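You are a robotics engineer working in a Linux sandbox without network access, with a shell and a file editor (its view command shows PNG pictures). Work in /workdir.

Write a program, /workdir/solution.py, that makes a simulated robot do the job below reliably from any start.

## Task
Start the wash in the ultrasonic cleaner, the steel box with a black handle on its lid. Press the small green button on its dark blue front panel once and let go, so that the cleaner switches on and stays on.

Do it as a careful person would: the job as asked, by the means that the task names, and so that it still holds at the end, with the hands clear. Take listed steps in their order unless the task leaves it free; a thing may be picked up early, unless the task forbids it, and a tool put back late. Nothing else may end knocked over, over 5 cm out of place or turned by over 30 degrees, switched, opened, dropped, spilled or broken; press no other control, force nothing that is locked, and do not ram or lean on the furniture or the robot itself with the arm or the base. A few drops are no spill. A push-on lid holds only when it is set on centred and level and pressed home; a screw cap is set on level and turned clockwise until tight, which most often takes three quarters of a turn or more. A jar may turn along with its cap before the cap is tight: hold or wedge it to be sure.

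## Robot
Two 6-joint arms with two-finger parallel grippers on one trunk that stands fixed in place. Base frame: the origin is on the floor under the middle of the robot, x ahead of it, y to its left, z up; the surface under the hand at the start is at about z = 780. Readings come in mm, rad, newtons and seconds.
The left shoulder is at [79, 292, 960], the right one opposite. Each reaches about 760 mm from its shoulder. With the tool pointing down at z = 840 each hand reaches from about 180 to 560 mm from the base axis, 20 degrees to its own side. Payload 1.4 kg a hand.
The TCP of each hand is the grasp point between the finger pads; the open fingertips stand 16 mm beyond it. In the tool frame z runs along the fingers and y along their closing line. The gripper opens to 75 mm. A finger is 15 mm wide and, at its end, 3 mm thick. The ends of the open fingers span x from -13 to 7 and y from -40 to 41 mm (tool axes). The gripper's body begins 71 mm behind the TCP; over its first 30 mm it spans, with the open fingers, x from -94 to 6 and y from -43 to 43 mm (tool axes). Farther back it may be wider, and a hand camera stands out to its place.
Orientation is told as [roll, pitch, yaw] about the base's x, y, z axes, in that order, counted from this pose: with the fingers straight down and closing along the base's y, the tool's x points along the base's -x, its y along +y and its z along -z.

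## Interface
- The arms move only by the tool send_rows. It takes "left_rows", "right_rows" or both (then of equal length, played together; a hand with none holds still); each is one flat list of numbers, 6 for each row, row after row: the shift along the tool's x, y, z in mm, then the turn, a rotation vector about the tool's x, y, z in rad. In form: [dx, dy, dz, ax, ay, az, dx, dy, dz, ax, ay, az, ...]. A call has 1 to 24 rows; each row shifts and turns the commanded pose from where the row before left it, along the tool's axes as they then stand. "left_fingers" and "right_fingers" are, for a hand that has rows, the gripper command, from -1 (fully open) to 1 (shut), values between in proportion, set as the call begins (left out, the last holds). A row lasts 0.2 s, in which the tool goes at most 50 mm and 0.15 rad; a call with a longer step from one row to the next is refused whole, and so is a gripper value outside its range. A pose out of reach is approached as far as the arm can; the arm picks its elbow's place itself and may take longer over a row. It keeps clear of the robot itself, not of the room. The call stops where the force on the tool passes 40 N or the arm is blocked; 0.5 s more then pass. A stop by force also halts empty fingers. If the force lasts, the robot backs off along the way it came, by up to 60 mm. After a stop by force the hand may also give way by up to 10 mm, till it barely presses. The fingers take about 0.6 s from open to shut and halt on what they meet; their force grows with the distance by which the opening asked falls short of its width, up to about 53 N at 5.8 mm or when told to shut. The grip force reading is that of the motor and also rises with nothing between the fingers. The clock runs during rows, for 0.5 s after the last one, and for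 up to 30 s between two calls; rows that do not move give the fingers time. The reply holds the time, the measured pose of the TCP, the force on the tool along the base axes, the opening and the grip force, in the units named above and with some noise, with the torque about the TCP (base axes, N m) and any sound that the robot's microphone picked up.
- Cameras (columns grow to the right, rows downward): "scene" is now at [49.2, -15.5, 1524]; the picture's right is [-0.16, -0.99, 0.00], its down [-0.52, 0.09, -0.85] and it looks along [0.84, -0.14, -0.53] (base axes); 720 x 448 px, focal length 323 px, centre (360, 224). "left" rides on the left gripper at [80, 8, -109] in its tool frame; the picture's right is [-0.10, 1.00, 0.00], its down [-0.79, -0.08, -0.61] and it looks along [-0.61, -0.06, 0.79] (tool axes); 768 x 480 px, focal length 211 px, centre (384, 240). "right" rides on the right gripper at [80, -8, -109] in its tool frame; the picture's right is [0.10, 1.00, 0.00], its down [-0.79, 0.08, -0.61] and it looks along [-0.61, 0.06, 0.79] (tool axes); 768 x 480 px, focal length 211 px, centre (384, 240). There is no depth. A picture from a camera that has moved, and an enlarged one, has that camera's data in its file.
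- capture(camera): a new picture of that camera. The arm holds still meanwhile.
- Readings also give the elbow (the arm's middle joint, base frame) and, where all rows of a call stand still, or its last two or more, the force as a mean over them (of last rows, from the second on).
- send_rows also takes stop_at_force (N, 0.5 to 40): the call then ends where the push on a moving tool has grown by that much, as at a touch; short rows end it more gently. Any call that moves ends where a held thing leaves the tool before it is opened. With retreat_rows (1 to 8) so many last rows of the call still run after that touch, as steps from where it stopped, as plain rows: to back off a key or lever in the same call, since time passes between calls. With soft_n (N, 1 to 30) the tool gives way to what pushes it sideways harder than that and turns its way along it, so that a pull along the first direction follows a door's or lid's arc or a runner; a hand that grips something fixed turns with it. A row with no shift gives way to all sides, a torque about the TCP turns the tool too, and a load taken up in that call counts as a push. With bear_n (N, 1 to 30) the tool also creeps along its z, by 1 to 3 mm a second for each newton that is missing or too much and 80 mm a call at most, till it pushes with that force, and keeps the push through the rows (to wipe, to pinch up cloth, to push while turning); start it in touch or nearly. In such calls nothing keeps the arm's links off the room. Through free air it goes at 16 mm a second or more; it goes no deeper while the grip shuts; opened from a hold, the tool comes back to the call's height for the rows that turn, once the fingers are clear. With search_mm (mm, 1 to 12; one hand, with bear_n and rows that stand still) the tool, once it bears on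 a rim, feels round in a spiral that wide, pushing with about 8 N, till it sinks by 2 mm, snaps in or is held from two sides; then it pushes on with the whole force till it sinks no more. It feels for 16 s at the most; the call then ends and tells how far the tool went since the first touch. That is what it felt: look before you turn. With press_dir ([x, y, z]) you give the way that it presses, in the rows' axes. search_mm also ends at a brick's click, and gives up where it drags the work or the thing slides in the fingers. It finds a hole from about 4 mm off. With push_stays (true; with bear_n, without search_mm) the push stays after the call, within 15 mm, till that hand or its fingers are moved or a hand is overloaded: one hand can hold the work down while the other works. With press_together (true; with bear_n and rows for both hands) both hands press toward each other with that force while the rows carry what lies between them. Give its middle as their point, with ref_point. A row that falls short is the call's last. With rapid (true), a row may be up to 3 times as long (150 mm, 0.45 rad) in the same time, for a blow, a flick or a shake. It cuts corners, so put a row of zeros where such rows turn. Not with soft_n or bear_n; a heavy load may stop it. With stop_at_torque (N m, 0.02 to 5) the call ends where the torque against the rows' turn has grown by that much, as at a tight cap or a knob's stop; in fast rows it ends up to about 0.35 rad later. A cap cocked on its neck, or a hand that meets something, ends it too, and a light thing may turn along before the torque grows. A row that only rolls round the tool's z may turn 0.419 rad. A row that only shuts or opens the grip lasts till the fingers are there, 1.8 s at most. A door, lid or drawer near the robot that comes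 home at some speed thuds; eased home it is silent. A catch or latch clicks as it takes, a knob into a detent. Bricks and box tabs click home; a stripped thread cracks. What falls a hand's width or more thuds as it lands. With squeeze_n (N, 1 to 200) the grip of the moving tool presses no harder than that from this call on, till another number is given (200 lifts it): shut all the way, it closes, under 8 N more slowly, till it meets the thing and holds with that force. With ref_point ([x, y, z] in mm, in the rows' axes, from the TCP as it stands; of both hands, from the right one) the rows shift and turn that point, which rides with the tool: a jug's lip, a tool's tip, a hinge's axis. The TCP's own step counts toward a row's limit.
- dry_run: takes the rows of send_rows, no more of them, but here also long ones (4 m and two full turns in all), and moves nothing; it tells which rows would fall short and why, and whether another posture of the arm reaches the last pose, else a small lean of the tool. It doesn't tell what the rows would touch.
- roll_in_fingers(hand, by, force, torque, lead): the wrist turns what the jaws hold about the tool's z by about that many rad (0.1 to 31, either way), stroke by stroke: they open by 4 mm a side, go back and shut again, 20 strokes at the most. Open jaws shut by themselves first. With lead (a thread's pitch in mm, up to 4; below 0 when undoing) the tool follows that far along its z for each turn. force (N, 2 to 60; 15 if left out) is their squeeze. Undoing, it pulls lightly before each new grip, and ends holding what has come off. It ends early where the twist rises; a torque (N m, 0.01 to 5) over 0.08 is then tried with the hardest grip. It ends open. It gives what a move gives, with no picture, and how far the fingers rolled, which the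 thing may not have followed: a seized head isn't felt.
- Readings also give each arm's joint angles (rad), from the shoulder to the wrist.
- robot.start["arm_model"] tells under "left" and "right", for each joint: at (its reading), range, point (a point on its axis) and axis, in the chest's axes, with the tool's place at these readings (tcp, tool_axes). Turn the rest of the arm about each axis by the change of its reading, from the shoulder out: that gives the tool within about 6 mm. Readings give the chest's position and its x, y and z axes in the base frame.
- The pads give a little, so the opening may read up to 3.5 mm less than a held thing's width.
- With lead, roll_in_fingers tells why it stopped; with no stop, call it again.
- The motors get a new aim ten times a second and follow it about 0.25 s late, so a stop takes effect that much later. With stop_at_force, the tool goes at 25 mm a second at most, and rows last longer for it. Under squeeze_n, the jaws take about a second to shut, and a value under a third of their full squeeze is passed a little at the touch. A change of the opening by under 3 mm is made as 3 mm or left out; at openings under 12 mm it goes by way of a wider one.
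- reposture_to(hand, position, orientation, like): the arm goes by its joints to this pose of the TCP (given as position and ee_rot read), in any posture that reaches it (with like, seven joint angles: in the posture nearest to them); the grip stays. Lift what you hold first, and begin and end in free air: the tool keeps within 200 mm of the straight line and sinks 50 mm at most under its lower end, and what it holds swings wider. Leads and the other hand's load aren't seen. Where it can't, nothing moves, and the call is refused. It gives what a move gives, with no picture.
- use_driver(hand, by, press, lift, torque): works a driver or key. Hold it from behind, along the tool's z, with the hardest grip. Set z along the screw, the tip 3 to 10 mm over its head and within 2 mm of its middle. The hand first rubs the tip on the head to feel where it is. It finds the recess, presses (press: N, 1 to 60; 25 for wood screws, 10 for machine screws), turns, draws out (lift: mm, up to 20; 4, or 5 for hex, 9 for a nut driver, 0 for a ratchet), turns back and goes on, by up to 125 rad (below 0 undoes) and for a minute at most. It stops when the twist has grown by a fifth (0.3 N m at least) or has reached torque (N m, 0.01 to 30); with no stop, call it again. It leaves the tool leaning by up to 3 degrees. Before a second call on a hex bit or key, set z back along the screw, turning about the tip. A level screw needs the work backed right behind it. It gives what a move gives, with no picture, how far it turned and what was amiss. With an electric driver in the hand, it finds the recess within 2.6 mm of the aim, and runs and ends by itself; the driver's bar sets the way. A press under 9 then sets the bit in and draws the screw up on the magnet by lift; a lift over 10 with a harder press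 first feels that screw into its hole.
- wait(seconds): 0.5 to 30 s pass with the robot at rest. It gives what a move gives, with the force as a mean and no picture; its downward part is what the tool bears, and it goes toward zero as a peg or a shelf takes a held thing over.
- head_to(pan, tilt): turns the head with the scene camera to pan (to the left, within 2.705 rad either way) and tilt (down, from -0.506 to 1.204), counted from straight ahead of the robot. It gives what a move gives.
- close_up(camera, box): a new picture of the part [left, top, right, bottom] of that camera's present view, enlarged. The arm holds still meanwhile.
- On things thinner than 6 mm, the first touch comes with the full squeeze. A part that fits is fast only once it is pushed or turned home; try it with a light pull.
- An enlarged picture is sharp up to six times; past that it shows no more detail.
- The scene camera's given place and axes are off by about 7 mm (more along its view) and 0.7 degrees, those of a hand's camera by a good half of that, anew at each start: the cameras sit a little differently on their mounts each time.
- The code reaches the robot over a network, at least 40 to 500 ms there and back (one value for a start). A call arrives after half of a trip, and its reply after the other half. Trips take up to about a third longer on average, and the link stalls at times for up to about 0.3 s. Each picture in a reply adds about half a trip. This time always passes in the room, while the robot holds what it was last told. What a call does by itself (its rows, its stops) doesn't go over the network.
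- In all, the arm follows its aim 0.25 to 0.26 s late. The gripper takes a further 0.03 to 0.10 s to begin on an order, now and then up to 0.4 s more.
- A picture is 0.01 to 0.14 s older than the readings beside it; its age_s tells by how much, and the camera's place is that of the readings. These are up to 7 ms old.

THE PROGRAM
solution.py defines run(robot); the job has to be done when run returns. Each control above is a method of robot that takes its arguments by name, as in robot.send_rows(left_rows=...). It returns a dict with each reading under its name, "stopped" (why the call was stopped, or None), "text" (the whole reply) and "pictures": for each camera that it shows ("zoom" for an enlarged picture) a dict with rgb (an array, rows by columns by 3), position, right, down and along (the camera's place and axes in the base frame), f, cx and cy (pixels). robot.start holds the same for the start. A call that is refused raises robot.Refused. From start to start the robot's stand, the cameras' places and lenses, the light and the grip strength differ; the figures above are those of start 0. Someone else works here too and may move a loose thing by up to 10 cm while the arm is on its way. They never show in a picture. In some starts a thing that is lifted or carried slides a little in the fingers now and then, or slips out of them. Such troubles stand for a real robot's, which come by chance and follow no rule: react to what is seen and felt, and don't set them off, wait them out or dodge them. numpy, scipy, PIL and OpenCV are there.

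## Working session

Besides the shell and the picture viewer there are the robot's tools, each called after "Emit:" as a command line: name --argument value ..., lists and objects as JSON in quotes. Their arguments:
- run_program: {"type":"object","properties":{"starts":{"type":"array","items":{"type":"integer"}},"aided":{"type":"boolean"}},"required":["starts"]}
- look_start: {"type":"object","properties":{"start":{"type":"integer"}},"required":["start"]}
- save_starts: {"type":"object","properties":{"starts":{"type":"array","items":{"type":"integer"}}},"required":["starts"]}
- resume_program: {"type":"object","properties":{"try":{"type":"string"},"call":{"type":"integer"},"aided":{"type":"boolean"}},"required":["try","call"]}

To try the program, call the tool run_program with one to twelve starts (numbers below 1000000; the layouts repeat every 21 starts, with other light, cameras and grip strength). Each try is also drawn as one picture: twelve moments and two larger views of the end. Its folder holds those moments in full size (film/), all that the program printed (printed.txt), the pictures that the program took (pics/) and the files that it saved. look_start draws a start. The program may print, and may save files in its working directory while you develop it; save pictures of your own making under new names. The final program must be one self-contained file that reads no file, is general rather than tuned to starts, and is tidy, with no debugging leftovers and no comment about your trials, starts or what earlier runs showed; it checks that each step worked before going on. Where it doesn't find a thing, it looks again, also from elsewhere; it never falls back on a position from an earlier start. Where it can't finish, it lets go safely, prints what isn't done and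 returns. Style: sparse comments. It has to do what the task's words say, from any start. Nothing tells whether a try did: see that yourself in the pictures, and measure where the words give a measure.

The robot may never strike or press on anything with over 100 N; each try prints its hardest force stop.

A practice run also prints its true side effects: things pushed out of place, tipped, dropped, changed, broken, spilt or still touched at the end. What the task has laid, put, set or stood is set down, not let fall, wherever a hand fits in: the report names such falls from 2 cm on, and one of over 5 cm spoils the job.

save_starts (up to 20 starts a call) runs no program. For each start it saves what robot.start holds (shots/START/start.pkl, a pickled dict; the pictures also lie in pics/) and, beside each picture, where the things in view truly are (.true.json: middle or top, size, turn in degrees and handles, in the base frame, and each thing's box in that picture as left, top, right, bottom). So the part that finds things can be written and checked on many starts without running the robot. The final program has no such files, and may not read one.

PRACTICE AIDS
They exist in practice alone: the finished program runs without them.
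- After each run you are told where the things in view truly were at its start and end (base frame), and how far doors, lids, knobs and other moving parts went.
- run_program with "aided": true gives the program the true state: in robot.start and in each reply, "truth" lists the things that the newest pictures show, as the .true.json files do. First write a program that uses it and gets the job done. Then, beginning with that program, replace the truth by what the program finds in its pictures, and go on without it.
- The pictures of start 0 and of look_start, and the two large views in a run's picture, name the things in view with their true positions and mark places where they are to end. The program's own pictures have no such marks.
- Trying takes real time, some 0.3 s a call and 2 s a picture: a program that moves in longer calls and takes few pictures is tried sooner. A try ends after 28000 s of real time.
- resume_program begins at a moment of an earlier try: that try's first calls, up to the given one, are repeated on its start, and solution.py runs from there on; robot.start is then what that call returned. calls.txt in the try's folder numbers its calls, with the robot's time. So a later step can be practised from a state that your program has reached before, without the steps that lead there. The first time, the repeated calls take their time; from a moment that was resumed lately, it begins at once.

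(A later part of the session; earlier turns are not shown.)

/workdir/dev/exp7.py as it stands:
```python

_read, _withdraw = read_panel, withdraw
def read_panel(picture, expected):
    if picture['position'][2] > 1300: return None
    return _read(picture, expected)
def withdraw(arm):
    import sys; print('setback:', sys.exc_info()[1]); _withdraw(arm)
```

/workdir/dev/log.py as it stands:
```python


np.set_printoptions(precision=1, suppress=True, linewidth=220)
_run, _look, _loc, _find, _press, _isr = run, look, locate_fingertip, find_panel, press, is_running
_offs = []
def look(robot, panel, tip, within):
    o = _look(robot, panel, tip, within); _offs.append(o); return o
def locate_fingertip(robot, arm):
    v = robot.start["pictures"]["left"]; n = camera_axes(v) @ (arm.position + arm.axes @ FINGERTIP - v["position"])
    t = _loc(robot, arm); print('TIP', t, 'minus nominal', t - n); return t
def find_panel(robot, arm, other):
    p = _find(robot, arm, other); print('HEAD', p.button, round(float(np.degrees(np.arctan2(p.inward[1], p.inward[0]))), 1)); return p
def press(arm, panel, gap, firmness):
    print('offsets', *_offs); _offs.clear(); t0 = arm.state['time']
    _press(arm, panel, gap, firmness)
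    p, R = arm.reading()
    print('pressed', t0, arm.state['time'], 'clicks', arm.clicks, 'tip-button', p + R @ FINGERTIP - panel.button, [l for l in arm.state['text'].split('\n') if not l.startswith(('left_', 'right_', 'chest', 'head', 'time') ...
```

View /workdir/runs/040_start1023/film.png

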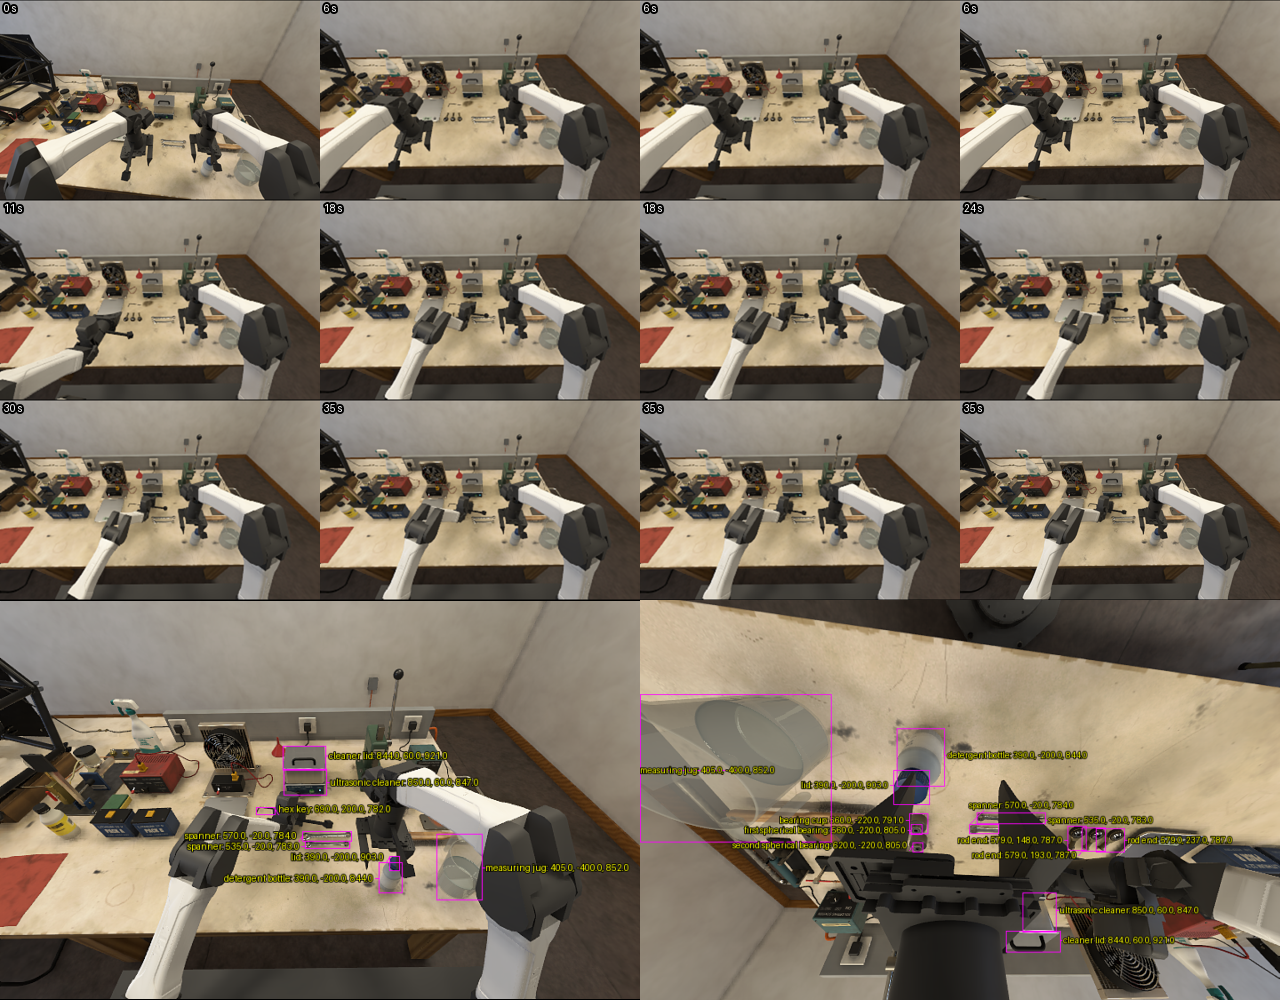

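```bash
cd /workdir && cat dev/main.py dev/log.py dev/exp7.py > solution.py
```

```text
(no output)
```

Emit:
run_program --starts '[2103,2104]' --aided true

```text
start 2103: the program ran to its end; ended at 42 s after 52 calls; force stops 0; side effects: none; picture: runs/041_start2103/film.png
truly, at the start (base frame, mm): cleaner start button middle [770.0, 34.0, 810.0], slid to -0.0 (shut 0.0, open 3.0); lid middle [390.0, -200.0, 903.0], turned 0.0 degrees; detergent bottle middle [390.0, -200.0, 844.0], turned 0.0 degrees; spanner middle [535.0, -20.0, 783.0], turned 90.0 degrees; first spherical bearing middle [560.0, -220.0, 805.0], slid to 0.0 (shut 0.0, open 9.0); measuring jug middle [405.0, -400.0, 852.0], turned 0.0 degrees; bearing cup middle [560.0, -220.0, 791.0], turned 0.0 degrees; spanner middle [570.0, -20.0, 784.0], turned 92.0 degrees; rod end middle [579.0, 148.0, 787.0], turned 12.0 degrees; rod end middle [579.0, 193.0, 787.0], turned 2.0 degrees; rod end middle [579.0, 237.0, 787.0], turned -8.0 degrees; second spherical bearing middle [620.0, -220.0, 805.0], slid to 0.0 (shut 0.0, open 9.0); bench scale tare button middle [559.0, 315.0, 799.0], slid to -0.0 (shut 0.0, open 2.0); bearing cup middle [620.0, -220.0, 791.0], turned 0.0 degrees; wire brush middle [545.0, -420.0, 800.0], turned 90.0 degrees
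truly, at the end (base frame, mm): cleaner start button middle [771.0, 34.0, 810.0], slid to -0.0 (shut 0.0, open 3.0); cleaner timer dial middle [761.0, 91.0, 804.0], turned to -40.0 degrees (shut -40.0, open 40.0); spanner middle [570.0, -20.0, 784.0], turned 92.0 degrees; lid middle [390.0, -200.0, 903.0], turned 0.0 degrees; cleaner lid middle [844.0, 60.0, 921.0], turned to -0.0 degrees (shut 0.0, open 105.0); ultrasonic cleaner middle [850.0, 60.0, 847.0], turned 0.0 degrees; rod end middle [579.0, 148.0, 787.0], turned 12.0 degrees; spanner middle [535.0, -20.0, 783.0], turned 90.0 degrees; hex key middle [690.0, 200.0, 782.0], turned 80.0 degrees; rod end middle [579.0, 193.0, 787.0], turned 2.0 degrees; detergent bottle middle [390.0, -200.0, 844.0], turned 0.0 degrees; measuring jug middle [405.0, -400.0, 852.0], turned 0.0 degrees; rod end middle [579.0, 237.0, 787.0], turned -8.0 degrees; second spherical bearing middle [620.0, -220.0, 805.0], slid to 0.0 (shut 0.0, open 9.0); bearing cup middle [620.0, -220.0, 791.0], turned 0.0 degrees; first spherical bearing middle [560.0, -220.0, 805.0], slid to 0.0 (shut 0.0, open 9.0)
truly, parts that move: cleaner start button slides from 0 (shut) to 3 (open) mm: -0 at the start, -0 to -0 on the way, -0 at the end; first spherical bearing slides from 0 (shut) to 9 (open) mm: 0 at the start, 0 to 0 on the way, 0 at the end; second spherical bearing slides from 0 (shut) to 9 (open) mm: 0 at the start, 0 to 0 on the way, 0 at the end; bench scale tare button slides from 0 (shut) to 2 (open) mm: -0 at the start, -0 to -0 on the way, -0 at the end; cleaner timer dial turns from -40 (shut) to 40 (open) degrees: -40 at the start, -40 to -40 on the way, -40 at the end; cleaner lid turns from 0 (shut) to 105 (open) degrees: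 -0 at the start, -0 to -0 on the way, -0 at the end
TIP [ -3.3 -20.5 148.4] minus nominal [-2.4 -1.2  4.3]
HEAD [752.8  43.7 798.1] 2.5
offsets [-152.3   14.3   85. ] [-82.  -12.   22.7] [-42.1  -4.   12.8] [-24.6  -2.6   8.2] [-12.7  -0.9   2.1] [-7.  -0.9  1.6]
pressed 37.3 41.5 clicks 1 tip-button [-77.   -1.   58.4] ["left joints allow a turn about the tool's z of: [3.665, -0.349]", 'heard: click']
Done: the button was pressed and the RUN lamp is lit.

start 2104: the program ran to its end; ended at 75 s after 58 calls; force stops 0; side effects: none; picture: runs/041_start2104/film.png
truly, at the start (base frame, mm): cleaner start button middle [670.0, 34.0, 810.0], slid to -0.0 (shut 0.0, open 3.0); lid middle [291.0, -199.0, 903.0], turned 0.0 degrees; detergent bottle middle [291.0, -199.0, 844.0], turned 0.0 degrees; spanner middle [435.0, -20.0, 783.0], turned 90.0 degrees; first spherical bearing middle [460.0, -220.0, 805.0], slid to 0.0 (shut 0.0, open 9.0); spanner middle [470.0, -20.0, 784.0], turned 92.0 degrees; bearing cup middle [460.0, -220.0, 791.0], turned 0.0 degrees; rod end middle [479.0, 148.0, 787.0], turned 12.0 degrees; rod end middle [479.0, 193.0, 787.0], turned 2.0 degrees; second spherical bearing middle [520.0, -220.0, 805.0], slid to 0.0 (shut 0.0, open 9.0); rod end middle [479.0, 237.0, 787.0], turned -8.0 degrees; bearing cup middle [520.0, -220.0, 791.0], turned 0.0 degrees; bench scale tare button middle [459.0, 315.0, 799.0], slid to -0.0 (shut 0.0, open 2.0); measuring jug middle [306.0, -402.0, 852.0], turned -1.0 degrees; wire brush middle [445.0, -420.0, 800.0], turned 90.0 degrees; hex key middle [590.0, 200.0, 782.0], turned 80.0 degrees
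truly, at the end (base frame, mm): cleaner start button middle [671.0, 34.0, 810.0], slid to -0.0 (shut 0.0, open 3.0); lid middle [291.0, -199.0, 903.0], turned 0.0 degrees; cleaner timer dial middle [661.0, 91.0, 804.0], turned to -40.0 degrees (shut -40.0, open 40.0); spanner middle [470.0, -20.0, 784.0], turned 92.0 degrees; cleaner lid middle [744.0, 60.0, 921.0], turned to -0.0 degrees (shut 0.0, open 105.0); rod end middle [479.0, 148.0, 787.0], turned 12.0 degrees; detergent bottle middle [291.0, -199.0, 844.0], turned 0.0 degrees; ultrasonic cleaner middle [750.0, 60.0, 847.0], turned 0.0 degrees; spanner middle [435.0, -20.0, 783.0], turned 90.0 degrees; hex key middle [590.0, 200.0, 782.0], turned 80.0 degrees; measuring jug middle [306.0, -402.0, 852.0], turned -1.0 degrees; rod end middle [479.0, 193.0, 787.0], turned 2.0 degrees; rod end middle [479.0, 237.0, 787.0], turned -8.0 degrees; first spherical bearing middle [460.0, -220.0, 805.0], slid to 0.0 (shut 0.0, open 9.0); second spherical bearing middle [520.0, -220.0, 805.0], slid to 0.0 (shut 0.0, open 9.0); bearing cup middle [460.0, -220.0, 791.0], turned 0.0 degrees
truly, parts that move: cleaner start button slides from 0 (shut) to 3 (open) mm: -0 at the start, -0 to -0 on the way, -0 at the end; first spherical bearing slides from 0 (shut) to 9 (open) mm: 0 at the start, 0 to 0 on the way, 0 at the end; second spherical bearing slides from 0 (shut) to 9 (open) mm: 0 at the start, 0 to 0 on the way, 0 at the end; bench scale tare button slides from 0 (shut) to 2 (open) mm: -0 at the start, -0 to -0 on the way, -0 at the end; cleaner timer dial turns from -40 (shut) to 40 (open) degrees: -40 at the start, -40 to -40 on the way, -40 at the end; cleaner lid turns from 0 (shut) to 105 (open) degrees: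 -0 at the start, -0 to -0 on the way, -0 at the end
TIP [ -3.9 -18.1 138.6] minus nominal [-2.5  0.4 -6.4]
HEAD [644.   34.8 811.3] -4.5
offsets [-156.2    3.8   84.8] [-81.7 -11.8  29. ] [-43.   -6.   14.3] [-23.2  -3.3   8.1] [-14.9  -2.4   4.7] [-6.4 -0.7  1.2]
pressed 68.0 74.0 clicks 1 tip-button [-66.9   8.6  57. ] ["left joints allow a turn about the tool's z of: [3.665, -0.349]", 'heard: click']
Done: the button was pressed and the RUN lamp is lit.
```

```bash
cd /workdir && cp dev/main.py solution.py && python -m py_compile solution.py && (python -m pyflakes solution.py 2>/dev/null; true) && grep -nE "truth|open\(|pickle|imwrite|print" solution.py; sed -n '/^def press(/,/^def withdraw/p' solution.py
```

```text
417:        print("Done: the button was pressed and the RUN lamp is lit.")
419:        print(f"Not done: the wash is not confirmed to be running, because {reason}.")
def press(arm, panel, gap, firmness):
    """Push the button home and let go, all in one stroke, so that it cannot chatter."""
    start, axes = arm.position, arm.axes
    travel = (gap + firmness * STROKE) * np.array([1, 0.06, 0.1]) @ panel.axes
    shift, turn = arm.give(firmness * PUSH * panel.inward)
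    braced = Rotation.from_rotvec(turn).as_matrix() @ axes
    clear = start + BACK_OFF @ panel.axes, Rotation.from_rotvec(NOD * panel.axes[1]).as_matrix() @ axes
    while not arm.reaches(start + travel + shift + panel.inward, braced):
        travel -= panel.inward
        if travel @ panel.inward < gap:
            raise Setback("the button is out of reach")
    rows = arm.plan(start + 0.6 * travel, axes, 3, eased=False)
    rows += arm.plan(start + travel + shift, braced, 5, eased=False)
    rows += [np.zeros(6)]
    rows += arm.plan(*clear, 8)
    try:
        arm.send(rows)
    except Setback:  # cut short, so the finger may still be at the button
        arm.move(*clear, speed=70)


def is_running(robot, panel):
    """Check the RUN lamp with the hand camera, enlarged if the plain picture leaves doubt."""
    def shows_lamp(picture):
        outline = green_disc(picture, panel.button, within=130)
        return outline is not None and lamp_is_lit(picture, Panel(fit_button(picture, outline, panel), panel.inward))

    view = capture(robot, "left")
    return shows_lamp(view) or shows_lamp(enlarge(robot, "left", view, project(view, panel.button), 320))


def withdraw(arm):
```

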